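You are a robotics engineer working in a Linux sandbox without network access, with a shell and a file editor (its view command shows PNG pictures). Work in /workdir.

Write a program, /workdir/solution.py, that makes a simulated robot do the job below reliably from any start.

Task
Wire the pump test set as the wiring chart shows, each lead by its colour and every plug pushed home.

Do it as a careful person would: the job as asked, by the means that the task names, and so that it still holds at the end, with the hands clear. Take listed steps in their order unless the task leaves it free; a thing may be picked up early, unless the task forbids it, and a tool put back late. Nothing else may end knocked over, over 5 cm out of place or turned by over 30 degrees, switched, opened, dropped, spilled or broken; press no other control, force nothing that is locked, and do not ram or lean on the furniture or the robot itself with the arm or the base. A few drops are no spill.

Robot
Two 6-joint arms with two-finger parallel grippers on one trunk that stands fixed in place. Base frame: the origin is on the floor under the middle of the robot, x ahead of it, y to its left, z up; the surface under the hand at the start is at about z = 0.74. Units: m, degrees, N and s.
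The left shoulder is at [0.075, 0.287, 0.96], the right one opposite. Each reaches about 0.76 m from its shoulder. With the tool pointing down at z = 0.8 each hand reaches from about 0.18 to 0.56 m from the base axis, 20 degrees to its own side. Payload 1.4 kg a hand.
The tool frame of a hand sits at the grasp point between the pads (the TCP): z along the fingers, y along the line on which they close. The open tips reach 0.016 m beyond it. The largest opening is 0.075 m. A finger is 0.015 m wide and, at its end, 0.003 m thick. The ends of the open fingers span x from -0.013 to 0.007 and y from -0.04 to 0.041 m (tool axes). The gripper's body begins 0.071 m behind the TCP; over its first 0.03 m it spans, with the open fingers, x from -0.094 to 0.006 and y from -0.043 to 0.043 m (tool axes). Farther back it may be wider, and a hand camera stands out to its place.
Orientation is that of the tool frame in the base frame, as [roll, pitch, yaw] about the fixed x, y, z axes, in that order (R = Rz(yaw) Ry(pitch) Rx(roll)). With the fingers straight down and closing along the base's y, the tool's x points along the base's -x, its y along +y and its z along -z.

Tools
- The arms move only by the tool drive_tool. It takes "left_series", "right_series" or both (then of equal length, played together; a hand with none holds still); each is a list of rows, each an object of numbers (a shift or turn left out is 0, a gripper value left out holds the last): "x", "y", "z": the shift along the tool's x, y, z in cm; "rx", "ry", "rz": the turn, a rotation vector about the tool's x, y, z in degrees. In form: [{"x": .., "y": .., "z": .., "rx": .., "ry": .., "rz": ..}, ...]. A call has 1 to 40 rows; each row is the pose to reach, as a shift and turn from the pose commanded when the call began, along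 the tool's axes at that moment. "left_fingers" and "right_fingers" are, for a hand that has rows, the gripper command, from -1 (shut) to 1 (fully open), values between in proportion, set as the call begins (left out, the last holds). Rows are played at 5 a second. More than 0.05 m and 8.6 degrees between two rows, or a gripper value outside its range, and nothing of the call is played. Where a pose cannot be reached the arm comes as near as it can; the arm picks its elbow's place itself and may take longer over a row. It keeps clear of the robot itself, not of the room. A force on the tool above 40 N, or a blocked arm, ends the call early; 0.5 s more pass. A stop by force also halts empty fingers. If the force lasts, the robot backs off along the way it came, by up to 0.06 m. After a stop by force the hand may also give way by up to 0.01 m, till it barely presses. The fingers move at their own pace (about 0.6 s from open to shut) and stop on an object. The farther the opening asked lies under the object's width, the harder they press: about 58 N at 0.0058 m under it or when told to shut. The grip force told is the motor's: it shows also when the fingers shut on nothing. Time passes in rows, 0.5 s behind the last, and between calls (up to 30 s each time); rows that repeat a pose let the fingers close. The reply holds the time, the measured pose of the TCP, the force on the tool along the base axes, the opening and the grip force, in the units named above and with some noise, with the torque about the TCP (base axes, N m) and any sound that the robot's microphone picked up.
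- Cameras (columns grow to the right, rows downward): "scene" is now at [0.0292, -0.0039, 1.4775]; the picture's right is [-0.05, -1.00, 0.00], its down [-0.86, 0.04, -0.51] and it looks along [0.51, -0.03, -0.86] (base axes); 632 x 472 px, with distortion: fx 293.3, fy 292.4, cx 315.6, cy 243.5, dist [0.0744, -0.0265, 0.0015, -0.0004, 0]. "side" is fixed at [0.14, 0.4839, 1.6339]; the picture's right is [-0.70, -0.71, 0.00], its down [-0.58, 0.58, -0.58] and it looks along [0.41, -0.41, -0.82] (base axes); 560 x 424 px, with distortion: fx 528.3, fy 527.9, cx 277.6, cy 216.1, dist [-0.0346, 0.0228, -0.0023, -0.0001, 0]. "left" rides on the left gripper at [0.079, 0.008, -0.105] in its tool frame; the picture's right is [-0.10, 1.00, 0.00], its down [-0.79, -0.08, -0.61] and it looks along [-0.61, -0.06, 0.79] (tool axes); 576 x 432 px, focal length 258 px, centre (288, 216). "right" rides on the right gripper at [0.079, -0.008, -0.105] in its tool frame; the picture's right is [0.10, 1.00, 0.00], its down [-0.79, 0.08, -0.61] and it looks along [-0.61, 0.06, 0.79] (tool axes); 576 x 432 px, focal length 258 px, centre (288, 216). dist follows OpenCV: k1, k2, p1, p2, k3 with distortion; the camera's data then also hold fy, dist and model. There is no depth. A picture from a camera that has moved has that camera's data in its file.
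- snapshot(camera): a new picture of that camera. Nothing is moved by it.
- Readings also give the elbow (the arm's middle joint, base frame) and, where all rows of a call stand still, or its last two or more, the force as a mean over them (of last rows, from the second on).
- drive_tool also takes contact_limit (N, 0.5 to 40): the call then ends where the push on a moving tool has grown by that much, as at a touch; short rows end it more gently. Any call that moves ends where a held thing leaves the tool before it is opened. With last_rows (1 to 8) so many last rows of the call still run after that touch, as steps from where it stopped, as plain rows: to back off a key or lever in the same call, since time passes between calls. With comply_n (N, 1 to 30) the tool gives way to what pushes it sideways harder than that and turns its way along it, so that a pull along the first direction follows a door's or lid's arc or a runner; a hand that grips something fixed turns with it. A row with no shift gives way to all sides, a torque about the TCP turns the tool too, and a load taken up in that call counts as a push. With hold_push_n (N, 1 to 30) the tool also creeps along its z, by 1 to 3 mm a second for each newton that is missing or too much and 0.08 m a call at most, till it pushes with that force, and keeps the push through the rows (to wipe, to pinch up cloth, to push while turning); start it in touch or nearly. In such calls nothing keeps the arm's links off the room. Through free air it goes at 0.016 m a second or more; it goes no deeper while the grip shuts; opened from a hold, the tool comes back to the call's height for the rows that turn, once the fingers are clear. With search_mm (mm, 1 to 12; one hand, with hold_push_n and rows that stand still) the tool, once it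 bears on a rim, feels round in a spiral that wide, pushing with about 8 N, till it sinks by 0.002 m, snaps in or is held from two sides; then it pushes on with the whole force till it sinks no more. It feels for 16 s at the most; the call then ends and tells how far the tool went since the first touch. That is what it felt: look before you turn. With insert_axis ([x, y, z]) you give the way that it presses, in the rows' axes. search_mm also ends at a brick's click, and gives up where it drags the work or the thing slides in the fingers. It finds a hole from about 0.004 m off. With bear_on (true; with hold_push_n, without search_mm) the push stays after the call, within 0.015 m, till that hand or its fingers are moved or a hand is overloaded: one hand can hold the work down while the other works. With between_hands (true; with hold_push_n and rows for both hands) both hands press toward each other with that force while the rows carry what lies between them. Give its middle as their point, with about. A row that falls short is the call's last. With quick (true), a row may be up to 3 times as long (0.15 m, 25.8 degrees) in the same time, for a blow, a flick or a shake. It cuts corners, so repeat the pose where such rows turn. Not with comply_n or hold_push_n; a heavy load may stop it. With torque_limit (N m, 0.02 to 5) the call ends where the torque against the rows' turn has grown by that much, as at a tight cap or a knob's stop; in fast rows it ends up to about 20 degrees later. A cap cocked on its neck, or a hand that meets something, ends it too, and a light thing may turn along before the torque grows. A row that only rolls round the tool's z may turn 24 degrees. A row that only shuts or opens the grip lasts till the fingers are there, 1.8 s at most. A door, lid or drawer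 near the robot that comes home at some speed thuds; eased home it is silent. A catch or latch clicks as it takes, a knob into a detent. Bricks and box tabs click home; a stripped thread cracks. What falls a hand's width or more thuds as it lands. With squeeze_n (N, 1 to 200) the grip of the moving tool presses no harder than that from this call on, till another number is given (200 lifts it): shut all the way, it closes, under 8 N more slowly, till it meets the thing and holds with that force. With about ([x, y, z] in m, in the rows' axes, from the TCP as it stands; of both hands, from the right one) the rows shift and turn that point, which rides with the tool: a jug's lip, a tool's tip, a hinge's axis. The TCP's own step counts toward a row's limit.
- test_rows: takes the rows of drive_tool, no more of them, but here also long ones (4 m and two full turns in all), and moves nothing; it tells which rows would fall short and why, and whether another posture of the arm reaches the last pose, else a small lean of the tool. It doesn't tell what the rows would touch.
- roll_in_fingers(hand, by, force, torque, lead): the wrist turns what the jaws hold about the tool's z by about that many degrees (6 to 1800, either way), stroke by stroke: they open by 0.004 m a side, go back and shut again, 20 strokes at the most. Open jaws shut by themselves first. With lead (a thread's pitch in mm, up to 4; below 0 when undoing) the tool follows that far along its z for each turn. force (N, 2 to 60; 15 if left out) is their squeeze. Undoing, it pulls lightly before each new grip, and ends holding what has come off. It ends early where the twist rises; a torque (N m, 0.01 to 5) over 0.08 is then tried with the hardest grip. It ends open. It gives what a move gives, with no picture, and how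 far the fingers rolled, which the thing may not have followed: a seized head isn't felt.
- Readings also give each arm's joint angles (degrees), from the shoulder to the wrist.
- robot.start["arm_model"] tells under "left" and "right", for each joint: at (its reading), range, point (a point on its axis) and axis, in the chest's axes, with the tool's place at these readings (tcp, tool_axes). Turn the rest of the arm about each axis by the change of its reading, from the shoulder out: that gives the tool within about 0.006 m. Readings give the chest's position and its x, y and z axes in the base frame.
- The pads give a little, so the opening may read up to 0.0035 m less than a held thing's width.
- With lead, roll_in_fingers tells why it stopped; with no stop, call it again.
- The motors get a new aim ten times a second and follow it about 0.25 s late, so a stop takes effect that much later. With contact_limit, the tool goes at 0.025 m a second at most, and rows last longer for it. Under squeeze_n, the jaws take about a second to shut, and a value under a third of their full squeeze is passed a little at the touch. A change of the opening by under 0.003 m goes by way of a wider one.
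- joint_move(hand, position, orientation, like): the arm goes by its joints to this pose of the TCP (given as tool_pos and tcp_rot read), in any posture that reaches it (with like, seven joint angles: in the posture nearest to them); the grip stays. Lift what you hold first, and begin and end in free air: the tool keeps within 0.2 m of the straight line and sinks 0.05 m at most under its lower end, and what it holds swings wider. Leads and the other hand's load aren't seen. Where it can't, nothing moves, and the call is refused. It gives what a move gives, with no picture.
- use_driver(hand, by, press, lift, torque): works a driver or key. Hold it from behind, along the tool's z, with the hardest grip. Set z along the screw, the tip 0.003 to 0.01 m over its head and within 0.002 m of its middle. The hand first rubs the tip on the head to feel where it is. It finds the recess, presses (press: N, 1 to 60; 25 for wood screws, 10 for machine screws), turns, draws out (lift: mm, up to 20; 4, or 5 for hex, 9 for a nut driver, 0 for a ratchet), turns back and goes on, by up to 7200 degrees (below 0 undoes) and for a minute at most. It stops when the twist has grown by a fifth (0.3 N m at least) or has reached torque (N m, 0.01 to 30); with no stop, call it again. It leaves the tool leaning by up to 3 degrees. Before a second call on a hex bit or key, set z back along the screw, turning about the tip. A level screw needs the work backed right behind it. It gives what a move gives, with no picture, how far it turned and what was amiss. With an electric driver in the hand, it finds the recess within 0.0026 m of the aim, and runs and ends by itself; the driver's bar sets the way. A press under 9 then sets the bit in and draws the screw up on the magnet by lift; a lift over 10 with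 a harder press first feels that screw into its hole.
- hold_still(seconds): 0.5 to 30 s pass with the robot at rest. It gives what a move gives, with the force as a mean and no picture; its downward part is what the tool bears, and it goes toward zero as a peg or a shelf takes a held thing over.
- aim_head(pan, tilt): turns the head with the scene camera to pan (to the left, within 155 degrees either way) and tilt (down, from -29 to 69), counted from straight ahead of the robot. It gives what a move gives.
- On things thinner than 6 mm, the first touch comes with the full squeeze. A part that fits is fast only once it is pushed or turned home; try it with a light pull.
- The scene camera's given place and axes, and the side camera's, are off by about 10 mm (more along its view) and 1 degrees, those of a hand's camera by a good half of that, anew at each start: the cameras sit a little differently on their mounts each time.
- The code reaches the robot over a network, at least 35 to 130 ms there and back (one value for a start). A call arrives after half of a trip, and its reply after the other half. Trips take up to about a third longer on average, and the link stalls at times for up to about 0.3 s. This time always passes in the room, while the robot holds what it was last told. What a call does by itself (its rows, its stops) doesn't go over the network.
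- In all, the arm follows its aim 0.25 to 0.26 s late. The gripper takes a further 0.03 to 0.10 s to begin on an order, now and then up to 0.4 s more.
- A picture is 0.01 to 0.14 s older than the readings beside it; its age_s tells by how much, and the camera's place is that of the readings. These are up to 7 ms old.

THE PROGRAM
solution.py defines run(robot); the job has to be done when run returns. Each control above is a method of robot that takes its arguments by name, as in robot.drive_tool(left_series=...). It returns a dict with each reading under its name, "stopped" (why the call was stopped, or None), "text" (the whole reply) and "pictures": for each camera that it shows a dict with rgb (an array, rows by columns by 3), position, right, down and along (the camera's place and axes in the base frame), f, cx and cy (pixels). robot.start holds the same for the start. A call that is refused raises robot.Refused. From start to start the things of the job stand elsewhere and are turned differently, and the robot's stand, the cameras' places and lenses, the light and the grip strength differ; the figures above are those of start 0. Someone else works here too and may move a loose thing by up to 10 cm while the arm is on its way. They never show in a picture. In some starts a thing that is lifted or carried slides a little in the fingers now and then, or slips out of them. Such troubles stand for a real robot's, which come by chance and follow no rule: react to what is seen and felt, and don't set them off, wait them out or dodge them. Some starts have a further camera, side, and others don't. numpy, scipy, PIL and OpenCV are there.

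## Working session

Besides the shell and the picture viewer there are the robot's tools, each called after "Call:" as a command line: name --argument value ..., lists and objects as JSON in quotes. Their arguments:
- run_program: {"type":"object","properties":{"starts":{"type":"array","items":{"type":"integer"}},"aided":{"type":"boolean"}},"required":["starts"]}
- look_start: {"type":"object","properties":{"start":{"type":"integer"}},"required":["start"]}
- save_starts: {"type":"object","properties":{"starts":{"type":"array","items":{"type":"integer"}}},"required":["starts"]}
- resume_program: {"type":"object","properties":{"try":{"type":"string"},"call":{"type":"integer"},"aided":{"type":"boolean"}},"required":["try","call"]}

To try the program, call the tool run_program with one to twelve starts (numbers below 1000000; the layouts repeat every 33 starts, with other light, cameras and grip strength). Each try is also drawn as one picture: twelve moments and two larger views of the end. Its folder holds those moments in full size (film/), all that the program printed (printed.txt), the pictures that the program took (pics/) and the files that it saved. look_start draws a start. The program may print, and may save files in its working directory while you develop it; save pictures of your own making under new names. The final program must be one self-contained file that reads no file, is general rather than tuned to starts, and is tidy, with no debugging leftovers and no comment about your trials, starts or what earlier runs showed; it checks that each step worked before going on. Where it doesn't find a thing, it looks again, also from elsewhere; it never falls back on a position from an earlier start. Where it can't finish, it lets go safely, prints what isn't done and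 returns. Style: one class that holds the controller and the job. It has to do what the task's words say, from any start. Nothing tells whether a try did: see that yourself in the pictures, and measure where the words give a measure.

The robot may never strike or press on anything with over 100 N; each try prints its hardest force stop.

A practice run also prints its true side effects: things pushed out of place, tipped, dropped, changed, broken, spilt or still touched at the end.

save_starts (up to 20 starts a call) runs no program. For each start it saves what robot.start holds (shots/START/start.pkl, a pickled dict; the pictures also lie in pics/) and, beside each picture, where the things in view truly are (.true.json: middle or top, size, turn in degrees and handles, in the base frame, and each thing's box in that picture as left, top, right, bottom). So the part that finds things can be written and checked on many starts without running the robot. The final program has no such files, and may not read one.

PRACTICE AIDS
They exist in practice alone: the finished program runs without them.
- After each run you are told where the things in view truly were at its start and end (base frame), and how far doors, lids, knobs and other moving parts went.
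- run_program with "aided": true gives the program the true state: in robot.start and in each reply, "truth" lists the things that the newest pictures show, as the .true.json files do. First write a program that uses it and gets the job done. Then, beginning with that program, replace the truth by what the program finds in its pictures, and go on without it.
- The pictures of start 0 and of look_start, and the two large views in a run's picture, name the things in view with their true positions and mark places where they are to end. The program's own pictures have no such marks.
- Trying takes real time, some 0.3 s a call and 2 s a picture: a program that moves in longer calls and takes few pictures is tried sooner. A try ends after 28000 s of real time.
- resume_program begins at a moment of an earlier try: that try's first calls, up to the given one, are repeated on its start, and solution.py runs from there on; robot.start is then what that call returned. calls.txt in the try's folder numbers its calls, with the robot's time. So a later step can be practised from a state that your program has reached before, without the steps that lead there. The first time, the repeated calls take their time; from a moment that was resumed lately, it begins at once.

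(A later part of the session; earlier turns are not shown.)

```bash
cd /workdir; sed -n 1,300p src/p5_job.py
```

```text
    # ------------------------------------------------------------------ surveying

    def socket_pose(self, socket):
        return self.box_pose(socket.box) @ frame((0, socket.y, 0))

    def open_sockets(self, colour):
        return [socket for socket in self.sockets if socket.colour == colour and not socket.done]

    def find_boxes(self):
        """Calibrate both cameras, find the three boxes, and learn which socket is which."""
        spots = (("left", 0.26, "ARRAY"), ("left", 0.03, "CONTROLLER"),
                 ("right", -0.29, "MOTOR"), ("right", -0.06, "CONTROLLER"))
        for again, (x, shift) in enumerate(((0.38, 0), (0.35, 0.06), (0.35, -0.06), (0.38, 0.12),
                                            (0.38, -0.12))):
            for hand, y, expected in spots:
                self.attempt(self.travel, hand, hand_frame((x, y + shift, 0.88), tilt=48))
                view, arm = self.look(hand), self.arms[hand]
                if arm.mount is arm.told_mount and not self.calibrate(view):
                    continue
                self.place(view)
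                for name in PANELS if again else [expected]:
                    if name not in self.boxes:
                        self.find_panel(view, name)
                for box in self.boxes.values():
                    self.learn_panel(view, box)
            if len(self.boxes) == len(PANELS) and all(
                    arm.mount is not arm.told_mount for arm in self.arms.values()):
                break
        else:
            raise Setback("the boxes were not all found")
        for colour, ends in CHART.items():
            for name, label in ends:
                box = self.boxes[name]
                self.sockets.append(Record(colour=colour, box=box, label=label, done=False, out=0,
                                           y=PANELS[name][1][box.labels.index(label)]))

    def face(self):
        """The x of the controller's panel, and the y that parts the two groups of leads."""
        pose = self.box_pose(self.boxes["CONTROLLER"])
        inner = {side: [side * self.socket_pose(socket)[1, 3] for socket in self.sockets
                        if socket.box.name == "CONTROLLER" and self.side(socket.colour) == side]
                 for side in (1, -1)}
        return pose[0, 3], (min(inner[1]) - min(inner[-1])) / 2

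    def side(self, colour):
        """1 for a lead that leaves the controller to the left, -1 for one to the right."""
        ys = {name == "CONTROLLER": self.box_pose(self.boxes[name])[1, 3] for name, _ in CHART[colour]}
        return 1 if ys[False] > ys[True] else -1

    def loose(self, colour):
        """The known loose plugs of a lead, from the middle of the bench outward."""
        return sorted((plug for plug in self.plugs if plug.colour == colour),
                      key=lambda plug: self.side(colour) * plug.pose[1, 3])

    def look_from(self, hand, pose):
        """A view with open fingers from a tool pose, or from as near to it as the hand gets."""
        self.set_gap(hand, FULL_GAP)
        self.attempt(self.travel, hand, self.within_reach(hand, pose))
        return self.look(hand)

    def look_down(self, hand, x, y, yaw=0):
        """Look at the bench from above, and note where it is bare."""
        view = self.look_from(hand, hand_frame((x, y, 0.9), yaw))
        for box in self.boxes.values() if not any(socket.done for socket in self.sockets) else ():
            self.learn_panel(view, box)
        for pose, low, high in self.blocks():
            self.blank(view, carry(pose, corners(np.subtract(low, 0.003), np.add(high, 0.003))))
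        pixels, shown = self.bench_pixels(view)
        foreign = ramp(norm(self.off_wood(view), axis=2), 0.12, 0.2)
        self.clutter[shown] = sample(foreign, pixels)[shown]
        return view

    def survey(self, colours, hints=(), yaw=0, thorough=False):
        """Find the loose plugs of these colours: near the hints first, then all over the bench."""
        (face, divide), side = self.face(), self.side(colours[0])
        rounds = ((0.06, 0.07), (0.18, 0.07), (0.18, 0.45)), ((0.07, 0.48), (0.06, 0.27), (0.18, 0.27))
        spots = [(side, np.clip(x + 0.03, face - 0.18, face - 0.06), y) for x, y in hints]
        spots += [(half, face - back, divide + half * out)
                  for places in rounds for half in (side, -side) for back, out in places]
        for half, x, y in spots:
            wanted = [colour for colour in colours if len(self.open_sockets(colour)) > sum(
                plug.clear > CERTAIN for plug in self.loose(colour))]
            if not wanted and not thorough:
                return
            hand = HANDS[half < 0] if HANDS[half < 0] in self.hands else self.hands[0]
            if SIDE[hand] * (y - divide) > -0.1 or len(self.hands) == 2:
                view = self.look_down(hand, x, y, yaw)
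                for colour in wanted:
                    self.note_plugs(colour, self.find_plugs(view, colour))

    def forget(self, *colours):
        self.plugs = [plug for plug in self.plugs if plug.colour not in colours]

    def note_plugs(self, colour, found):
        """Keep the clearest sightings of a colour, one for each of its loose plugs."""
        def near(plug, others, distance):
            return sum(other.colour == colour and norm(middle(other.pose) - middle(plug.pose)) < distance
                       for other in others)

        kept, divide = [], self.face()[1]
        for plug in found:
            plug.clear -= 0.15 * max(0, near(plug, self.ghosts, 0.025) - 1)
            plug.clear -= 0.5 * ramp(abs(middle(plug.pose)[1] - divide) - LEAD, 0.08, 0.16)
            plug.clear -= sum(norm(middle(plug.pose) - self.socket_pose(socket)[:3, 3]) > LEAD
                              for socket in self.sockets if socket.colour == colour and socket.done)
        for plug in sorted(found + self.loose(colour), key=lambda plug: -plug.clear):
            if plug.clear > LIKELY and not near(plug, kept, 0.06 if plug.clear > CERTAIN else 0.25):
                kept.append(plug)
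        self.forget(colour)
        self.plugs += kept[:len(self.open_sockets(colour))]

    # ------------------------------------------------------------------ planning

    def grasp_pose(self, turn=0, roll=0, tilt=TILT):
        """The tool's pose in a lying plug's frame, with the fingertips on the bench."""
        reach = OVERHANG - 0.009 if tilt == TILT else BODY / 2
        pose = frame((-reach, 0, 0), turn, roll) @ hand_frame((-0.009 * tilt / TILT, 0, 0), tilt=tilt)
        drop = self.fingertip_level(pose, 2 * PLUG_RADIUS) + PLUG_RADIUS
        return frame(carry(frame(yaw=turn), (0, drop * np.tan(np.radians(roll)), -drop))) @ pose

    def insertion_roll(self, hand, socket):
        """The best roll about the pin for pushing a plug home with this hand: (cost, roll)."""
        options, grasp = [], self.grasp_pose()
        for roll in np.array([0, -10, -20, -30, 10]) * SIDE[hand]:
            home = self.socket_pose(socket) @ frame(roll=roll)
            angles, margin = self.inverse(hand, home @ grasp)
            pressed = self.pressing(hand, angles, inv(grasp)[:3, 3], 30 * home[:3, 0])
            margin = min(margin, self.margin(hand, pressed) + 3,
                         self.inverse(hand, raised(home @ grasp, 0.03, 0.05), angles)[1])
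            options.append((abs(roll) / 5 + max(0, 12 - margin) + 100 * (margin < 3), roll))
        return min(options)

    def awkwardness(self, hand, pose):
        """What it costs to come down to a tool pose, by the room and the joints' margin."""
        poses, points = [raised(pose, height) for height in (0, 0.02, 0.04, 0.06)], self.hand_points(PICK_GAP)
        room = min(self.clearances(poses, points).min(), carry(pose, points)[:, 0].min() - STAND)
        margin = min(self.inverse(hand, pose)[1] for pose in poses[::3]) if room > 0.003 else 0
        across = 150 * max(0, -SIDE[hand] * pose[1, 3] - 0.12)
        return max(0, 18 - 1500 * room) + max(0, 10 - margin) + across if margin > 2 else np.inf

    def choose_grasp(self, job):
        """The cheapest hand and grasp for a job; with some, the plug can only be laid elsewhere."""
        options, best = [], None
        lying = frame((*job.plug.pose[:2, 3], TABLE + PLUG_RADIUS), heading(job.plug.pose))
        for hand in self.hands:
            if job.socket:
                onward, roll = self.insertion_roll(hand, job.socket)
            else:
                onward, roll = 60 * (SIDE[hand] != self.side(job.plug.colour)), 0
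            for tilt, lean, turn in product((TILT, 10), (0, -8, 8, -15, 15, -22, 22), (0, -15, 15, 180)):
                direct = bool(job.socket) and tilt == TILT and turn != 180 and abs(lean) < 10 and onward < 100
                kinds = (job.name, hand, direct), (job.name, hand, tilt, turn)
                cost = abs(lean) / 4 + (lean / 10) ** 2 + min(abs(turn), 30) / 4
                cost += 4 * ((tilt == TILT) == (turn == 180)) + sum(self.trouble[kind] for kind in kinds)
                options.append(Record(hand=hand, direct=direct, turn=turn, tilt=tilt, lean=lean, roll=roll,
                                      kinds=kinds, cost=cost + (25 if job.socket and not direct else onward)))
        for option in sorted(options, key=lambda option: option.cost):
            if best and best.cost <= option.cost:
                break
            option.pose = self.grasp_pose(option.turn, option.lean, option.tilt)
            option.cost += self.awkwardness(option.hand, lying @ option.pose)
            if option.cost < (best.cost if best else np.inf):
                best = option
        return best

    def resting_place(self, grasp, wish):
        """A bare place near a wished one where a plug can be laid down and taken up again."""
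        (face, divide), options = self.face(), []
        patch = np.mgrid[-0.07:0.03:0.003, -0.024:0.025:0.003, 0:1].reshape(3, -1).T
        facing = heading(wish) if abs(heading(wish)) < 100 else np.sign(heading(wish)) * 90
        for back, shift, ease in product(np.arange(0.07, 0.215, 0.01), np.arange(-0.15, 0.151, 0.015),
                                         (1, 1.25, 0.75, 0.5, 0)):
            pose = frame((face - back, wish[1, 3] + shift, TABLE + PLUG_RADIUS), facing * ease)
            cells = (carry(pose, patch) - BENCH[0, 0])[None, :, 1::-1] / CELL
            cost = ((face - back - wish[0, 3]) / 0.03) ** 2 + 200 * abs(shift) + 15 * abs(1 - ease)
            cost += 500 * max(0, face - 0.215 - carry(pose, (-0.045, 0, 0))[0])
            cost += 1000 * max(0, abs(pose[1, 3] - divide) - LEAD)
            options.append((cost + 100 * sample(self.clutter, cells).mean(), pose))
        held, best = self.grasp_pose(180 * (grasp.turn == 180), 0, grasp.tilt), (np.inf, None)
        for cost, pose in sorted(options, key=lambda option: option[0]):
            if cost >= best[0]:
                break
            cost += self.awkwardness(grasp.hand, pose @ held) + min(
                self.awkwardness(hand, pose @ self.grasp_pose()) for hand in HANDS)
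            if cost < best[0]:
                best = cost, pose
        if best[1] is None:
            raise Setback("there is no place to lay the plug down")
        return best[1], best[1] @ held

    def jobs(self, colour):
        """What could be done next with a lead; the lowest rank is the most pressing.

        A finished lead loops over the bench, and a plug lifted from under the loop would hook it.
        So each lead is first drawn out to its own side. Then the leads are plugged in one by one,
        those near the boxes first, and the controller's end before the other, unless the other
        lies so far out that it would be dragged through the things there.
        """
        (face, divide), side, plugs = self.face(), self.side(colour), self.loose(colour)
        sockets = sorted(self.open_sockets(colour), key=lambda socket: socket.box.name != "CONTROLLER")
        if not plugs:
            return
        if len(sockets) == 1:
            yield Record(rank=-30, plug=plugs[0], socket=sockets[0], name=(colour, "last"))
            return
        ends = [0, 1] if len(plugs) == 2 else [int(side * plugs[0].pose[1, 0] > 0)]
        x, draws = plugs[0].pose[0, 3], self.draws.count(colour)
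        rank = -20 if draws > 1 and self.draws[-1] == colour else 100 * (face - x)
        first = side * (plugs[-1].pose[1, 3] - divide) > LEAD + 0.08
        for end, plug in zip(ends, plugs):
            yield Record(rank=rank + 25 * (end != first), plug=plug, socket=sockets[end], name=(colour, end))
        lacking = min(end * (LEAD - 0.02) - side * (plug.pose[1, 3] - divide)
                      for end, plug in zip(ends, plugs))
        if ends[-1] and lacking > 0.025 and draws < 4:
            place = (x + plugs[-1].pose[0, 3]) / 2, divide + side * (LEAD - 0.005), 0
            yield Record(rank=-9 - 30 * (face - x), plug=plugs[-1], socket=None, name=(colour, "draw"),
                         wish=frame(place, side * 90))

    def next_job(self, jobs):
        """The most pressing of these jobs that can be done, with its grasp, or None."""
        best, jobs = None, [job for job in jobs if self.trouble[job.name] < HOPELESS]
        for job in jobs:
            job.rank += self.trouble[job.name]
        for job in sorted(jobs, key=lambda job: job.rank):
            if best and best.rank <= job.rank:
                break
            job.grasp = self.choose_grasp(job)
            job.rank += job.grasp.cost / 5 if job.grasp else np.inf
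            if job.rank < (best.rank if best else np.inf):
                best = job
        return best

    # ------------------------------------------------------------------ handling

    def land(self, hand, level):
        """Lower the fingertips to the bench, expected at that level; tells if they rest on it."""
        def above():
            return self.fingertip_level(self.pose(hand), self.gap(hand)) - level

        for drop in [np.clip(above() - 0.002, 0.0035, 0.05)] + [0.0035] * 10:
            pose = self.pose(hand)
            rows = self.path([pose, raised(pose, -drop)], 0.14)
            self.play(hand, [inv(pose) @ row for row in rows], contact_limit=15)
            if self.reply[hand + "_force"][2] > 4.5 or self.reply["stopped"]:
                return True
            if above() < -0.016:
                self.settle(hand, raised(self.pose(hand), -above()), 0.001)
                return False
        raise Setback(f"the {hand} hand did not get down to the bench")

    def learn_bench(self, hand, plug):
        """Improve the calibration by fingertips that rest on the bench beside a plug."""
        def height(state):
            pose = self.correction(hand, self.angles(hand), state) @ self.read_pose(hand)
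            return np.array([self.fingertip_level(pose, self.gap(hand)) - TABLE])

        seen = inv(self.pose(hand)) @ plug.pose
        self.learn(hand, 0.002 ** 2, height)
        plug.pose = frame((self.pose(hand) @ seen)[:3, 3], heading(self.pose(hand) @ seen))

    def straddle(self, plug, grasp):
        """Set the open fingers down on both sides of a plug, again if they are too far off."""
        def offset():
            centre = frame(GRIP_POINT)
            return (inv(plug.pose @ centre) @ self.pose(hand) @ inv(grasp.pose) @ centre)[:3, 3]

        hand, shift = grasp.hand, np.array([-0.004, 0])
        for slack in (0, 0.001, 0.002, 0.003):
            self.settle(hand, raised(plug.pose @ frame((*shift, 0)) @ grasp.pose, 0.014), 0.0015)
            landed = self.land(hand, plug.pose[2, 3] - PLUG_RADIUS)
            shift = 0.7 * (shift - offset()[:2])
            self.follow_plug(hand, plug, 0.009, landed)
            error = np.abs(offset())
            self.debug5 = offset(), shift
            if landed and error[2] < 0.001:
                self.learn_bench(hand, plug)
            allowed = (0.0035 + slack, 0.0035, 0.0055) if grasp.direct else (
                0.0065 + slack, 0.0035 + slack, 0.0055 + 3 * slack)
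            if np.all(error < allowed):
                return
            self.move(hand, raised(self.pose(hand), 0.018))
        raise Setback(f"the fingers did not come down beside the {plug.colour} plug")

    def approach(self, plug, grasp):
        """Come over a plug and see it from there. Tells if it lies as the grasp was planned for."""
        hand, planned = grasp.hand, frame((*plug.pose[:2, 3], TABLE + PLUG_RADIUS), heading(plug.pose))
        self.set_gap(hand, PICK_GAP)
        self.travel(hand, raised(planned @ grasp.pose, 0.065) @ frame((0.01, 0, -0.008)))
        for height, least in ((0.04, LIKELY), (0.022, FAINT + 0.2)):
            plug.pose = planned
            if self.follow_plug(hand, plug, 0.04) > least:
                break
            self.move(hand, raised(planned @ grasp.pose, height))
        else:
            self.forget(plug.colour)
            self.ghosts.append(Record(colour=plug.colour, pose=planned))
            return False
        change = inv(planned) @ plug.pose
        if abs(change[1, 3]) > 0.025 or abs(change[0, 3]) > 0.04 or abs(heading(change)) > 12:
```

```bash
cd /workdir; sed -n 301,600p src/p5_job.py
```

```text
            return False
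        self.settle(hand, raised(plug.pose @ grasp.pose, 0.022), 0.005)
        self.follow_plug(hand, plug, 0.014)
        return self.clearances([plug.pose @ grasp.pose], self.hand_points(PICK_GAP))[0] > 0

    def pick(self, plug, grasp):
        """Grasp a lying plug and lift it. Gives its pose in the tool frame, or None if it has moved."""
        if not self.approach(plug, grasp):
            return None
        hand = grasp.hand
        self.straddle(plug, grasp)
        self.set_gap(hand, 0)
        if self.gap(hand) > GRIP_GAPS[1]:
            # A cable is caught beside the plug: grip again just above it.
            self.set_gap(hand, PICK_GAP)
            self.settle(hand, raised(self.pose(hand), 0.0055), 0.001)
            self.set_gap(hand, 0)
        self.forget(plug.colour)
        if not GRIP_GAPS[0] < self.gap(hand) < GRIP_GAPS[1]:
            self.set_gap(hand, PICK_GAP)
            raise Setback(f"the fingers did not close on the {plug.colour} plug alone")
        lying = inv(self.pose(hand)) @ plug.pose
        self.move(hand, raised(self.pose(hand), 0.06))
        pitch = np.degrees(np.arctan2(lying[2, 0], -lying[0, 0]))
        return frame(lying[:3, 3] * [1, 0, 1]) @ inv(hand_frame((0, 0, 0), tilt=pitch))

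    def lay_down(self, grasp, wish):
        """Bring a held plug down on a bare place near a wished one; gives where that is."""
        place, pose = self.resting_place(grasp, wish)
        self.travel(grasp.hand, raised(pose, 0.055))
        self.move(grasp.hand, raised(pose, 0.02), pace=0.5)
        self.land(grasp.hand, TABLE + 0.005)
        return place

    def clear_hand(self, hand):
        """Set down what is held, open the fingers and rise clear of the leads."""
        if self.holding(hand) and self.fingertip_level(self.pose(hand), 0) > TABLE + 0.015:
            self.attempt(self.land, hand, TABLE + 0.005)
        self.set_gap(hand, max(self.gap(hand), PICK_GAP))
        pose = self.pose(hand)
        if pose[2, 3] < TABLE + 0.07:
            self.move(hand, raised(pose, TABLE + 0.085 - pose[2, 3]))

    # ------------------------------------------------------------------ plugging in

    def see_panel(self, view, box, panel=None):
        """A panel behind the plugs in it: searched for, or followed from a pose that is known."""
        for socket in self.sockets:
            if socket.done and socket.box is box:
                pose = self.box_pose(box) if panel is None else panel
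                self.blank(view, carry(pose @ frame((0, socket.y, 0)), corners(*PLUG_BLOCK)))
        if panel is None:
            return self.learn_panel(view, box)
        seen, _, share = self.fit_panel(view, box, panel, doubt(3, 1), reaches=(6, 4, 3, 2, 1.5, 1.5))
        self.debug7 = view, Record(pose=seen, clear=share)
        return seen if share > 0.5 else panel

    def wiggle(self, hand, tip, panel, force, lean):
        """Push or pull a plug along its pin, leaning to all sides in turn so that it does not jam.

        A pushed plug buckles up or down in the fingers, so the first lean is against that.
        """
        step = 0.004 * np.sign(force)
        lean *= 1 if carry(inv(panel) @ self.pose(hand), tip)[2] < -0.0005 else -1
        stages = [(step, force, *sideways) for sideways in ((0, lean), (5, 0), (0, -lean), (-5, 0))]
        self.push(hand, tip, panel, stages + [(step / 2, 0, 0, 0)])
        self.debug6 = force, carry(inv(panel) @ self.pose(hand), tip)[0], carry(inv(panel) @ self.pose(hand), tip)[2:]

    def press_home(self, hand, tip, panel, heard):
        """Push a pin that has found its hole on, harder and harder; tells if it snapped home."""
        for force, lean, least in SHOVES:
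            if "snap" not in self.sounds[heard:] and carry(inv(panel) @ self.pose(hand), tip)[0] > least:
                self.wiggle(hand, tip, panel, force, lean)
        if "snap" in self.sounds[heard:]:
            self.wiggle(hand, tip, panel, 20, 5)
        return "snap" in self.sounds[heard:]

    def leave_socket(self, hand):
        self.set_gap(hand, PICK_GAP)
        self.move(hand, raised(self.pose(hand), 0.02, 0.008), raised(self.pose(hand), 0.05, 0.03))

    def insert(self, hand, socket, grip, roll):
        """Bring a held plug to its socket and push it in until it snaps home."""
        def aim(standoff, side=0.0, up=0.0):
            return panel @ frame((-PIN - standoff, socket.y + side, up), roll=roll) @ inv(grip)

        def tip():
            return carry(grip, (PIN, 0, 0))

        def depth():
            return carry(inv(panel) @ self.pose(hand), tip())[0]

        def watch(known):
            if not self.holding(hand):
                raise Setback(f"the {socket.colour} plug slipped out of the fingers")
            view = self.look(hand)
            seen = self.follow_grip(view, socket.colour, grip, plane)
            self.blank(view, carry(view.tool @ seen, corners(*PLUG_BLOCK)))
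            return self.see_panel(view, socket.box, known), seen

        grasp, heard = self.grasp_pose(), len(self.sounds)
        # The plane's slope weighs the height at which the plug was gripped against how far ahead.
        ahead, _, height = carry(grasp @ grip, GRIP_POINT)
        plane = inv(grasp) @ frame((ahead, 0, np.clip(height, -0.006, 0.001) - 0.001), tilt=25)
        for standoff, side, up in ((0.035, 0, 0.08), (0.06, 0.03, 0.09), (0.06, -0.03, 0.06)):
            panel = self.box_pose(socket.box)
            self.travel(hand, aim(standoff, side, up), tip()[None])
            panel, grip = watch(None)
            if panel is not None:
                break
        else:
            raise Setback(f"the {socket.box.name} panel was not recognised")
        self.move(hand, aim(0.02, up=0.02))
        for side, up in np.array(FEELING) / 1000:
            self.settle(hand, aim(0.01), 0.003, tip())
            panel, grip = watch(panel)
            self.debug6 = 'grip', (grasp @ grip)[0, 3], (grasp @ plane)[[0, 2], 3]
            if not -0.009 < (grasp @ grip)[0, 3] < 0.011:
                break
            self.settle(hand, aim(0.006, side, up), 0.0012, tip())
            self.debug6 = 'before', depth(), carry(inv(panel) @ self.pose(hand), tip())[1:] - [socket.y, 0]
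            self.push(hand, tip(), panel, [(advance, force, 0, 0) for advance, force in PROBE], 0.6)
            self.debug6 = 'felt', depth(), carry(inv(panel) @ self.pose(hand), tip())[1:] - [socket.y, 0]
            if self.press_home(hand, tip(), panel, heard):
                socket.done, socket.out = True, 0
                return self.leave_socket(hand)
            if depth() < 0.007:
                # The pin stands on the panel, which tells where along the line of sight it is.
                plane = plane @ frame((0, 0, 0.5 * np.clip(depth() - 0.0005, -0.01, 0.005)))
            else:
                self.wiggle(hand, tip(), panel, -8, 7)
            if depth() > 0.007:
                # The pin is wedged in its hole; a new grip takes the strain off it.
                socket.done = True
                self.leave_socket(hand)
                self.inspect(socket.box)
                return socket.done and self.reseat(socket)
            back = max(depth(), 0) + 0.012
            self.push(hand, tip(), panel, ((-back / 2, -8, 0, 0), (-back, 0, 0, 0)))
        self.move(hand, aim(0.035, up=0.03))
        raise Setback(f"the {socket.colour} plug did not go into its socket")

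    def inspect(self, box):
        """See from above how far each plug stands out of a box; a socket without one is open again."""
        x, y, _ = self.box_pose(box)[:3, 3]
        checks = [Record(socket=socket, seen=False, outs=[])
                  for socket in self.sockets if socket.box is box and socket.done]
        for back, shift in ((0.075, 0), (0.06, 0.05), (0.09, -0.05)):
            doubtful = [check for check in checks if not check.outs or np.mean(check.outs) > 0.0015]
            if not doubtful:
                break
            view = self.look_from(HANDS[int(y < self.face()[1])],
                                  hand_frame((x - back, y + shift, 0.9), tilt=10))
            panel = self.spot_panel(view, box)
            for check in doubtful:
                home = (panel[0] if panel else self.box_pose(box)) @ frame((0, check.socket.y, 0))
                cov = doubt((8, 1, 0.5) if panel else 8, (20, 2, 2))
                found = self.match_plug(view, self.cues(view, check.socket.colour), home, cov,
                                        [np.eye(4)], [0], 0.016)
                self.debug4 = view, found
                self.debug8 = check.socket.colour, bool(panel), ((inv(home) @ found.pose)[:3, 3] * 1000).round(1)
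                deep, aside, _ = (inv(home) @ found.pose)[:3, 3]
                if panel and max(deep, abs(aside)) > 0.005:
                    continue
                if found.clear > FAINT + 0.2 and self.colour_of(view, found.pose) == check.socket.colour:
                    check.seen = True
                    check.outs += [-deep] if panel else []
        for check in checks:
            check.socket.done, check.socket.out = check.seen, np.mean(check.outs or 0)

    def reseat(self, socket):
        """Grip a plug that stands partly out of its socket, and push it home."""
        _, roll, hand = min((*self.insertion_roll(hand, socket), hand) for hand in HANDS)
        grasp = self.grasp_pose()
        held = frame((-socket.out, socket.y, 0), roll=roll) @ grasp
        self.set_gap(hand, PICK_GAP)
        self.travel(hand, raised(self.box_pose(socket.box) @ held, 0.07, 0.04))
        panel = self.see_panel(self.look(hand), socket.box)
        if panel is None:
            raise Setback(f"the {socket.box.name} panel was not recognised")
        self.settle(hand, raised(panel @ held, 0.022, 0.008), 0.002)
        panel = self.see_panel(self.look(hand), socket.box, panel)
        self.settle(hand, panel @ held, 0.0015)
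        self.set_gap(hand, 0)
        if GRIP_GAPS[0] < self.gap(hand) < GRIP_GAPS[1]:
            self.press_home(hand, carry(inv(grasp), (PIN, 0, 0)), panel, len(self.sounds))
        self.leave_socket(hand)

    # ------------------------------------------------------------------ the job

    def attempt(self, step, *arguments):
        """Carry out a step and give its result, or say why it failed and give False."""
        try:
            return step(*arguments)
        except Setback as setback:
            print(f"Setback: {setback}.")
            return False

    def carry_out(self, job):
        """Take a plug to its socket or to a better place, and find what is then loose of its lead."""
        plug, grasp, colour, hand = job.plug, job.grasp, job.plug.colour, job.grasp.hand
        others = [other.pose[:2, 3] for other in self.loose(colour) if other is not plug]
        grip = self.attempt(self.pick, plug, grasp)
        self.trouble[job.name] += 3 if grip is None else 9
        if grip is False:
            self.trouble.update(dict(zip(grasp.kinds, (7, 5))))
        elif grip is not None and grasp.direct:
            self.attempt(self.insert, hand, job.socket, grip, grasp.roll)
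        done, laid = bool(job.socket) and job.socket.done, False
        for wish in (plug.pose if job.socket else job.wish, plug.pose):
            if laid is False and self.holding(hand) and not done:
                laid = self.attempt(self.lay_down, grasp, wish)
        if laid is not False and not job.socket:
            if colour in self.draws and len(self.hands) == 2 and SIDE[hand] == self.side(colour):
                self.pull_apart(hand)
            self.draws.append(colour)
        self.attempt(self.clear_hand, hand)
        place = self.socket_pose(job.socket) if done else plug.pose if laid is False else laid
        reach = 0.36 if done else 0.46
        hints = [(x, np.clip(y, place[1, 3] - reach, place[1, 3] + reach)) for x, y in others]
        self.survey([colour], ([] if done else [middle(place)[:2]]) + hints)

    def pull_apart(self, hand):
        """While a hand holds a lead that was dragged before, draw those of the other side off it."""
        colours = [colour for colour in CHART
                   if self.side(colour) != SIDE[hand] and len(self.open_sockets(colour)) == 2]
        if colours:
            self.hands = (HANDS[hand == "left"],)
            self.forget(*colours)
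            self.survey(colours)
            self.draw_out(colours)
            self.hands = HANDS

    def draw_out(self, colours):
        """Draw these leads out to their own sides; tells if any was handled."""
        for count in range(2 * len(colours) + 1):
            job = self.next_job([job for colour in colours for job in self.jobs(colour) if not job.socket])
            if not job:
                break
            self.carry_out(job)
        return count > 0

    def plug_in(self):
        """Do one job after another; where none is left but a socket is open, search anew."""
        searches = [-20, 20, 0]
        for _ in range(30):
            missing = [colour for colour in CHART if self.open_sockets(colour)]
            job = self.next_job([job for colour in missing for job in self.jobs(colour)])
            if job:
                self.carry_out(job)
            elif missing and searches:
                self.forget(*missing)
                self.survey(missing, yaw=searches.pop())
            else:
                break

    def wire(self):
        self.find_boxes()
        self.survey(list(CHART), thorough=True)
        for _ in range(3):
            if self.draw_out(list(CHART)):
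                self.forget(*CHART)
                self.survey(list(CHART))
        for allowed in (0.0017, 0.0023, 0.003, None):
            self.plug_in()
            for box in self.boxes.values():
                self.inspect(box)
            faults = [socket for socket in self.sockets if not socket.done or socket.out > (allowed or 0.003)]
            if not faults or not allowed:
                return not faults
            for socket in faults:
                if socket.done:
                    self.attempt(self.reseat, socket)

    def work(self):
        finished, self.hands = self.attempt(self.wire), HANDS
        for step, hand in product((self.clear_hand, self.park), HANDS):
            self.attempt(step, hand)
        if finished:
            print("All five leads are plugged in as the chart shows.")
        elif not self.sockets:
            print("Not done: no lead is plugged in.")
        for socket in self.sockets:
            if not finished and (not socket.done or socket.out > 0.003):
                label = socket.label.replace("*", "+").replace("_", "-")
                print(f"Not done: the {socket.colour} plug is not home in {socket.box.name} {label}.")


def run(robot):
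    Wiring(robot).work()
```

```bash
cd /workdir; grep "JOB\|>>\|survey\|HOLD\|!! st\|Setback" runs/039_start256/log.txt | cut -c1-220 | head -80; cat dev/wrap.py | head -120
```

```text
 38 t69 survey 28 red[293 -108 y-97]1.63 red[345 369 y85]1.48 black[378 291 y88]1.68 black[362 -190 y-92]1.57 brown[436 290 y85]1.58 brown[403 -188 y-95]1.54 blue[245 172 y90]1.68 blue[241 -309 y-91]1.48 yellow[391 114 y
 39 t69 JOB ('blue', 'draw') [241.2 -308.8 745.2 y-91.1 p-0.0] right lay turn=15 tilt=37 lean=0 roll=0 cost=4
 68 t104 survey 5 blue[237 28 y92]1.64 blue[258 -452 y-90]1.62
 69 t104 JOB ('red', 'draw') [344.7 369.0 744.2 y85.0 p0.0] left lay turn=0 tilt=37 lean=0 roll=0 cost=0
 96 t141 survey 5 red[319 508 y91]1.63 red[304 30 y-94]1.61
 97 t141 JOB ('black', 'draw') [377.7 290.6 744.4 y87.6 p0.0] left lay turn=0 tilt=37 lean=0 roll=0 cost=2
129 t178 survey 5 black[362 31 y-90]1.57 black[365 512 y89]1.53
130 t178 JOB ('yellow', 'draw') [411.0 -357.2 742.1 y-91.3 p-0.0] right lay turn=0 tilt=37 lean=0 roll=0 cost=2
150 t202   >> Setback: the fingers did not close on the yellow plug alone.
156 t212 survey 5 yellow[387 115 y107]1.56 yellow[406 -360 y-91]1.53
157 t212 JOB ('brown', 'draw') [402.9 -188.5 743.0 y-95.4 p-0.0] right lay turn=180 tilt=10 lean=0 roll=0 cost=8
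197 t256 survey 5 brown[414 25 y92]1.55 brown[395 -455 y-91]1.53
198 t256 JOB ('yellow', 'draw') [406.0 -360.1 747.3 y-90.8 p-0.0] right lay turn=15 tilt=37 lean=0 roll=0 cost=11
204 t264   >> Setback: the yellow plug is not as planned
237 t310 survey 32 yellow[404 -145 y87]1.62 yellow[436 -622 y-81]1.08
264 t355 survey 27 red[305 29 y-93]1.55 red[320 509 y90]1.49 blue[238 26 y93]1.66 blue[259 -453 y-91]1.56 black[362 31 y-90]1.60 black[365 512 y89]1.47 brown[413 22 y91]1.56 brown[397 -453 y-88]1.48 yellow[405 -143 y86]1
265 t355 JOB ('brown', 0) [413.3 21.7 742.3 y91.5 p0.0] CONT U right direct turn=0 tilt=37 lean=-8 roll=0 cost=3
343 t452 survey 3 brown[376 -375 y-89]1.52
344 t452 JOB ('brown', 'last') [375.9 -375.0 744.4 y-88.5 p-0.0] MOTO U right direct turn=0 tilt=37 lean=0 roll=0 cost=0
354 t465      !! stopped in row 1 (right hand): the force on the tool passed its limit  None [4.1, 1.1, -0.8]
356 t469   >> Setback: the brown plug slipped out of the fingers.
360 t473 survey 3 brown[418 -319 y-53]1.54
361 t473 JOB ('brown', 'last') [418.2 -319.5 745.7 y-52.9 p-0.0] MOTO U right direct turn=0 tilt=37 lean=0 roll=0 cost=0
389 t504      !! stopped in row 9 (right hand): the arm was blocked; the commanded pose snap [-0.1, 0.5, -2.7]
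393 t510 JOB ('yellow', 1) [436.6 -622.8 744.4 y-81.1 p-0.0] MOTO W right direct turn=0 tilt=37 lean=0 roll=0 cost=0
398 t516   >> Setback: the yellow plug is not as planned
401 t521      !! stopped in row 11 (right hand): the arm was blocked; the commanded pos None [0.4, 0.4, 0.6]
401 t521   >> Setback: the right hand met something (stopped in row 11 (right hand): the arm was blocked; the commanded pose is now the measured one).
408 t528 survey 9 yellow[258 -160 y95]1.58 yellow[558 -488 y-27]1.54
409 t528 JOB ('black', 0) [361.8 30.7 742.6 y-89.9 p-0.0] CONT P- left direct turn=0 tilt=37 lean=0 roll=0 cost=0
449 t580 survey 3 black[352 415 y72]1.46
450 t580 JOB ('black', 'last') [352.4 415.2 741.4 y71.7 p0.0] ARRA _ left direct turn=0 tilt=37 lean=0 roll=0 cost=0
485 t622 JOB ('red', 0) [305.0 28.6 744.7 y-93.4 p-0.0] CONT P+ left direct turn=0 tilt=37 lean=0 roll=0 cost=0
514 t658 survey 3 red[315 448 y77]1.57
515 t658 JOB ('red', 'last') [314.8 448.4 742.9 y76.6 p0.0] ARRA * left direct turn=0 tilt=37 lean=0 roll=0 cost=0
545 t696 JOB ('yellow', 0) [258.1 -159.8 744.2 y94.9 p0.0] CONT W right direct turn=0 tilt=37 lean=0 roll=0 cost=0
579 t742 survey 3 yellow[435 -396 y-52]1.53
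580 t742 JOB ('yellow', 'last') [434.6 -396.3 748.3 y-51.6 p-0.0] MOTO W right direct turn=0 tilt=37 lean=0 roll=0 cost=0
609 t774      !! stopped in row 10 (right hand): the arm was blocked; the commanded pos snap [-1.0, 0.3, -0.7]
613 t780 JOB ('blue', 0) [237.6 25.5 744.1 y92.9 p0.0] CONT V right direct turn=0 tilt=37 lean=0 roll=0 cost=0
618 t786   >> Setback: the blue plug is not as planned
628 t802 survey 9 blue[257 -245 y-131]1.60 blue[319 48 y163]1.53
629 t802 JOB ('blue', 0) [318.5 48.4 743.3 y162.8 p0.0] CONT V right lay turn=0 tilt=10 lean=0 roll=0 cost=31
632 t809   >> Setback: the blue plug is not as planned
633 t809 JOB ('blue', 0) [299.6 50.7 740.1 y149.6 p0.0] CONT V right direct turn=-15 tilt=37 lean=0 roll=0 cost=15
635 t812   >> Setback: the blue plug is not as planned
636 t812 JOB ('blue', 'draw') [257.2 -244.8 745.9 y-130.5 p-0.0] right lay turn=180 tilt=10 lean=0 roll=0 cost=8
660 t837 HOLD right
667 t848 survey 5 blue[324 13 y91]1.61 blue[267 -450 y-110]1.56
668 t848 JOB ('blue', 0) [324.3 13.1 743.4 y91.1 p0.0] CONT V right direct turn=0 tilt=37 lean=0 roll=0 cost=0
704 t893 survey 3 blue[268 -382 y-81]1.58
705 t893 JOB ('blue', 'last') [268.3 -382.0 741.8 y-81.3 p-0.0] MOTO V right direct turn=0 tilt=37 lean=0 roll=0 cost=0
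713 t904      !! stopped in row 1 (right hand): the force on the tool passed its limit  None [-1.7, 0.0, 1.0]
743 t949   >> All five leads are plugged in as the chart shows.


# ======================= development logging =======================
import pickle, time, os
class Cap(BaseException): pass
np.set_printoptions(precision=4, suppress=True, linewidth=200)
_Base = Wiring
def _p(T): return f"[{T[0,3]*1e3:.1f} {T[1,3]*1e3:.1f} {T[2,3]*1e3:.1f} y{heading(T):.1f} p{np.degrees(np.arcsin(T[2,0])):.1f}]"
class Wiring(_Base):
    def __init__(s, robot):
        s.f = open('log.txt', 'w'); s.n = 0; s.calls = 0; s.stage = ''
        super().__init__(robot)
    def log(s, *a): print(f"{s.calls:3d} t{s.reply['time_s']:.0f}", *a, file=s.f, flush=True)
    def __setattr__(s, k, v):
        object.__setattr__(s, k, v)
        if k in ('debug4', 'debug7'):
            view, r = v; plug = k == 'debug4'
            s.log('     see' if plug else '     pan', s.n, None if r.pose is None else _p(r.pose), 'in tool', None if r.pose is None else ((inv(view.tool) @ r.pose)[:3, 3] * 1000).round(1), f'{r.sharp:.2f} {r.tinted:.2f} {s.colour_of(view, r.pose)}' if plug else f'{r.clear:.2f}')
            if plug:
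                m = s.plug_marks(view, r.pose[None]); px = m.pixels[0]; ok = np.sum(sample(view.grain, m.pixels) * m.grain, 2)[0] > .3; vis = sample(view.free, m.pixels)[0] > .5
            else:
                px, n, rr, found, vis, sw = s.debug; ok = found & (np.abs(rr) < .9)
            lo = np.clip(px.min(0) - 25, 0, [560, 420]).astype(int); hi = np.clip(px.max(0) + 25, lo + 8, [576, 432]).astype(int)
            sc = min(2.5, 300 / max(hi - lo)); im = np.clip((view.rgb[..., ::-1] / 255) ** .7 * 270, 0, 255).astype(np.uint8)
            z = cv2.resize(im[lo[1]:hi[1], lo[0]:hi[0]], None, fx=sc, fy=sc, interpolation=cv2.INTER_CUBIC)
            for p, f, vv in zip(px, ok, vis):
                cv2.circle(z, tuple(((p - lo + .5) * sc).astype(int).tolist()), 0, (255, 128, 0) if not vv else (0, 255, 0) if f else (0, 0, 255), -1)
            cv2.imwrite(f"{'o' if plug else 'p'}{s.n:03d}.png", z)
        if k == 'debug8': s.log('  inspect', *v)
        if k == 'debug5': s.log('     landed', (v[0] * 1000).round(1), 'shift', (v[1] * 1000).round(1), 'tips', round(s.fingertip_level(s.pose(s.hand), s.gap(s.hand)), 4), s.reply[s.hand + '_force'])
        if k == 'debug6': s.log('     depth', v[0], round(v[1] * 1000, 1), (v[2] * 1000).round(1), s.reply[s.hand + '_force'], [(*t[:3], t[4]) for t in s.true(s.stage, True)])
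    def true(s, colour, held=False, r=None):
        t = [t for t in (r or s.reply).get('truth') or [] if t['name'] == colour + ' plug']
        if held: t = sorted(t, key=lambda t: norm(t['centre'] - s.pose(s.hand)[:3, 3]))[:1]
        return [(*t['centre'], t['yaw'], t['tilt']) for t in t]
    def play(s, hand, steps, **o):
        if s.calls > 1500: raise Cap
        super().play(hand, steps, **o); s.calls += 1; r = s.reply
        if r['stopped'] or r.get('heard'): s.log('     !!', (r['stopped'] or '')[:70], r.get('heard'), r[hand + '_force'])
        if 'reach' in r['text'] or 'short' in r['text']: s.log('     text', [l[:150] for l in r['text'].split(chr(10)) if 'reach' in l or 'short' in l])
        if hand + '_fingers' in o and r[hand + '_finger_force'] > 5: s.log('     gap', r[hand + '_finger_gap'], r[hand + '_finger_force'])
    def settle(s, hand, target, tol, point=(0, 0, 0)):
        c = s.calls; super().settle(hand, target, tol, point); e = inv(s.pose(hand)) @ target
        if s.calls - c > 5: s.log('     settle', s.calls - c, round(norm(carry(e, point) - point) * 1000, 1), np.degrees(untwist(e)[3:]).round(1))
    def look(s, hand):
        r = s.robot.snapshot(camera=hand); s.calls += 1; s.n = s.calls; pic = r['pictures'][hand]
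        pickle.dump(dict(pic={k: v for k, v in pic.items() if k != 'rgb'}, read={k: v for k, v in s.reply.items() if k not in ('pictures', 'truth', 'arm_model')}, truth=r.get('truth'),
                         state=s.state, mount=s.arms[hand].mount, hand=hand, stage=s.stage), open(f'm{s.n:03d}.pickle', 'wb'))
        return s.make_view(hand, pic, s.gap(hand))
    def survey(s, *a, **k):
        s.stage = 'survey'; c = s.calls; old = list(s.plugs); super().survey(*a, **k)
        if s.calls > c: s.log('survey', s.calls - c, *[f'{p.colour}[{p.pose[0,3]*1e3:.0f} {p.pose[1,3]*1e3:.0f} y{heading(p.pose):.0f}]{p.clear:.2f}' for p in s.plugs if not any(p is o for o in old)])
    def find_boxes(s):
        super().find_boxes(); s.log('boxes', s.state[12:], [b.labels for b in s.boxes.values()])
    def carry_out(s, job):
        s.robot.snapshot(camera='scene'); s.calls += 1
        g = job.grasp; s.hand = g.hand; s.stage = job.plug.colour
        s.log('JOB', job.name, _p(job.plug.pose), *((job.socket.box.name[:4], job.socket.label) if job.socket else ()), g.hand, 'direct' if g.direct else 'lay', f'turn={g.turn} tilt={g.tilt} lean={g.lean} roll={g.roll} cost={g.cost:.0f}')
        super().carry_out(job)
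    def clear_hand(s, hand):
        super().clear_hand(hand); s.log('  done', sum(x.done for x in s.sockets))
    def look_down(s, *a):
        v = super().look_down(*a); return v
    def pull_apart(s, hand):
        s.log('HOLD', hand); super().pull_apart(hand); s.log('RELEASE', hand); s.hand = hand
    def reseat(s, k):
        s.log('RESEAT', k.colour, k.box.name, k.out); s.stage = k.colour; s.hand = min((*s.insertion_roll(h, k), h) for h in HANDS)[2]; super().reseat(k)
    def approach(s, p, g):
        r = super().approach(p, g)
        if not r: s.log('  >> Setback: the', p.colour, 'plug is not as planned')
        return r
    def lay_down(s, g, wish):
        r = super().lay_down(g, wish); s.log('  laid', _p(r), 'wish', _p(wish)); return r
_print = print
def run(robot):
    w = Wiring(robot)
    def print_(*a, **k):
        if 'file' in k or not str(a[0]).startswith('Setback'): _print(*a, **k)
        if 'file' not in k: w.log('  >>', *a)
    globals()['print'] = print_
    try: w.work()
    except Cap: _print('CAP')
    finally:
        _print('calls', w.calls, 'done', sum(x.done for x in w.sockets), 'cpu', round(time.process_time()))
        robot.snapshot(camera='scene')
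```

```bash
cd /workdir; cat dev/y5.py; cat dev/ed.py; ls runs/039_start256 | head -20; ls runs/039_start256/film
```

```text
"""brown tint variants on survey views and close-ups"""
from off import *
g=load(); globals().update(g)
num=lambda s:[float(x) for x in re.findall(r'-?\d+\.?\d*',s)]
V=[(26,.28),(10,.24),(-5,.22),(10,.2)]; T={k:[] for k in V}; F={k:[] for k in V}; C={k:[] for k in V}
for run in sys.argv[1:]:
    s=int(run.split('start')[1]); w=W(pickle.load(open(f'/workdir/shots/{s}/start.pkl','rb')))
    for n in PANELS: w.boxes[n]=w.panel_model(n)
    ms=sorted(int(os.path.basename(f)[1:-7]) for f in glob.glob(f'/workdir/runs/{run}/m*.pickle'))
    for n in ms:
        d=pickle.load(open(f'/workdir/runs/{run}/m{n:03d}.pickle','rb'))
        if d['stage']!='survey' or n>400: continue
        v=runview(w,run,n)
        for pose, low, high in w.blocks(): w.blank(v, carry(pose, corners(np.subtract(low, 0.003), np.add(high, 0.003))))
        tr=[np.array(t['centre']) for t in v.truth if t['name']=='brown plug']
        for k in V:
            TINTS['brown']=k; ps=w.find_plugs(v,'brown')
            for t in tr: T[k].append(max([p.clear for p in ps if norm((middle(p.pose)-t)[:2])<.03]+[0]))
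            F[k]+=[p.clear for p in ps if all(norm((middle(p.pose)-t)[:2])>.03 for t in tr)]
    L=open(f'/workdir/runs/{run}/log.txt').read().split('\n')
    for i,l in enumerate(L):
        if ' see ' in l and l.split()[-2]!='0.00' and l.endswith('brown') and 'landed' in L[i+1]:
            a=num(l.split('see')[1]); v=runview(w,run,int(a[0])); pose=frame(np.array(a[1:4])/1000,a[4],0,a[5])
            for k in V:
                TINTS['brown']=k; C[k].append(w.likeness(v,w.cues(v,'brown'),pose[None])[1,0])
M=np.array([T[k] for k in V]); M=M[:,M.max(0)>1]
for k,m in zip(V,M): print(k,len(m),np.percentile(m,[0,5,25,50]).round(2),(m>1.3).sum(),(m>.95).sum(),'false',np.sort(F[k])[::-1][:6].round(2),len(F[k]),'landed',np.percentile(C[k],[0,10,50]).round(2))
def sub(path, old, new):
    t = open(path).read()
    assert t.count(old) == 1, (path, old, t.count(old))
    open(path, 'w').write(t.replace(old, new))
P1,P2,P3,P4,P5=('/workdir/src/'+n for n in ('p1_head.py','p2_arm.py','p3_see.py','p4_plugs.py','p5_job.py'))
WR='/workdir/dev/wrap.py'
calls.txt
film
film.png
log.txt
m003.pickle
m005.pickle
m008.pickle
m010.pickle
m013.pickle
m015.pickle
m017.pickle
m020.pickle
m022.pickle
m024.pickle
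m027.pickle
m029.pickle
m031.pickle
m034.pickle
m036.pickle
m038.pickle
00_0s.png
01_58s.png
02_104s.png
03_167s.png
04_237s.png
05_356s.png
06_529s.png
07_622s.png
08_696s.png
09_803s.png
10_893s.png
11_949s.png
```

```bash
cd /workdir; awk '$1>=344 && $1<=360' runs/039_start256/log.txt | cut -c1-200; echo; awk '$1>=705 && $1<=718' runs/039_start256/log.txt | cut -c1-200; echo; sed -n '352,357p;399,403p;711,715p' runs/039_start256/calls.txt | cut -c1-300; echo; grep -h "!! st" runs/03[1349]_*/log.txt | grep -v snap | sed 's/.*!! //' | cut -c1-110 | sed 's/row [0-9]*/row N/; s/\[.*//' | sort | uniq -c
```

```text
344 t452 JOB ('brown', 'last') [375.9 -375.0 744.4 y-88.5 p-0.0] MOTO U right direct turn=0 tilt=37 lean=0 roll=0 cost=0
347 t458      see 347 [374.9 -386.2 741.6 y-88.6 p0.5] in tool [ 5.5  0.5 94.1] 0.43 0.81 brown
349 t460      see 349 [375.1 -386.4 744.3 y-89.4 p-0.0] in tool [-5.6 -2.2 42.1] 0.48 0.58 brown
353 t463      see 353 [372.7 -386.5 744.2 y-91.0 p-1.4] in tool [-16.4  -1.8  28.6] 0.49 0.47 brown
353 t463      landed [2.4 1.9 1.1] shift [-0.9  0.1] tips 0.7414 [-1.1, -0.1, 6.4]
354 t465      !! stopped in row 1 (right hand): the force on the tool passed its limit  None [4.1, 1.1, -0.8]
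354 t465      gap 0.0127 6.8
356 t469   >> Setback: the brown plug slipped out of the fingers.
357 t470      !!  thud [-0.2, 1.3, -1.4]
357 t470   done 1
360 t473 survey 3 brown[418 -319 y-53]1.54

705 t893 JOB ('blue', 'last') [268.3 -382.0 741.8 y-81.3 p-0.0] MOTO V right direct turn=0 tilt=37 lean=0 roll=0 cost=0
708 t899      see 708 [266.6 -385.6 746.9 y-82.6 p-1.2] in tool [10.1 -0.2 86.8] 0.55 1.00 blue
710 t900      see 710 [266.2 -386.7 747.7 y-83.1 p-0.4] in tool [-5.1 -2.2 42.4] 0.60 0.91 blue
713 t904      !! stopped in row 1 (right hand): the force on the tool passed its limit  None [-1.7, 0.0, 1.0]
714 t904      see 714 [267.1 -385.4 748.4 y-82.0 p0.8] in tool [-18.6   1.6  24.5] 0.64 0.84 blue
714 t904      landed [-1.8 -0.9 -0.7] shift [-0.6  0.2] tips 0.7413 [-1.7, 0.0, 1.0]
715 t905      gap 0.0117 51.9

352 463.3 s drive_tool
353 463.4 s snapshot
354 464.6 s drive_tool
355 466.1 s drive_tool
356 469.1 s drive_tool
357 470.1 s drive_tool
399 517.0 s drive_tool
400 518.2 s drive_tool
401 520.8 s drive_tool
402 520.9 s snapshot
403 524.5 s drive_tool
711 901.6 s drive_tool
712 902.8 s drive_tool
713 903.8 s drive_tool
714 903.9 s snapshot
715 905.1 s drive_tool

      1 stopped in row N (left hand): the arm was blocked (hand on something o None 
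     12 stopped in row N (left hand): the arm was blocked; the commanded pose  None 
     21 stopped in row N (left hand): the arm was blocked; the commanded pose None 
      3 stopped in row N (left hand): the force on the tool changed by as much None 
      2 stopped in row N (left hand): the force on the tool passed its limit a None 
      1 stopped in row N (left hand): the held thing left the tool; the comman None 
      3 stopped in row N (right hand): the arm was blocked (hand on something  None 
     35 stopped in row N (right hand): the arm was blocked; the commanded pos None 
     21 stopped in row N (right hand): the arm was blocked; the commanded pose None 
      3 stopped in row N (right hand): the force on the tool changed by as muc None 
      8 stopped in row N (right hand): the force on the tool passed its limit  None 
      4 stopped in row N (right hand): the held thing left the tool; the comma None 
```

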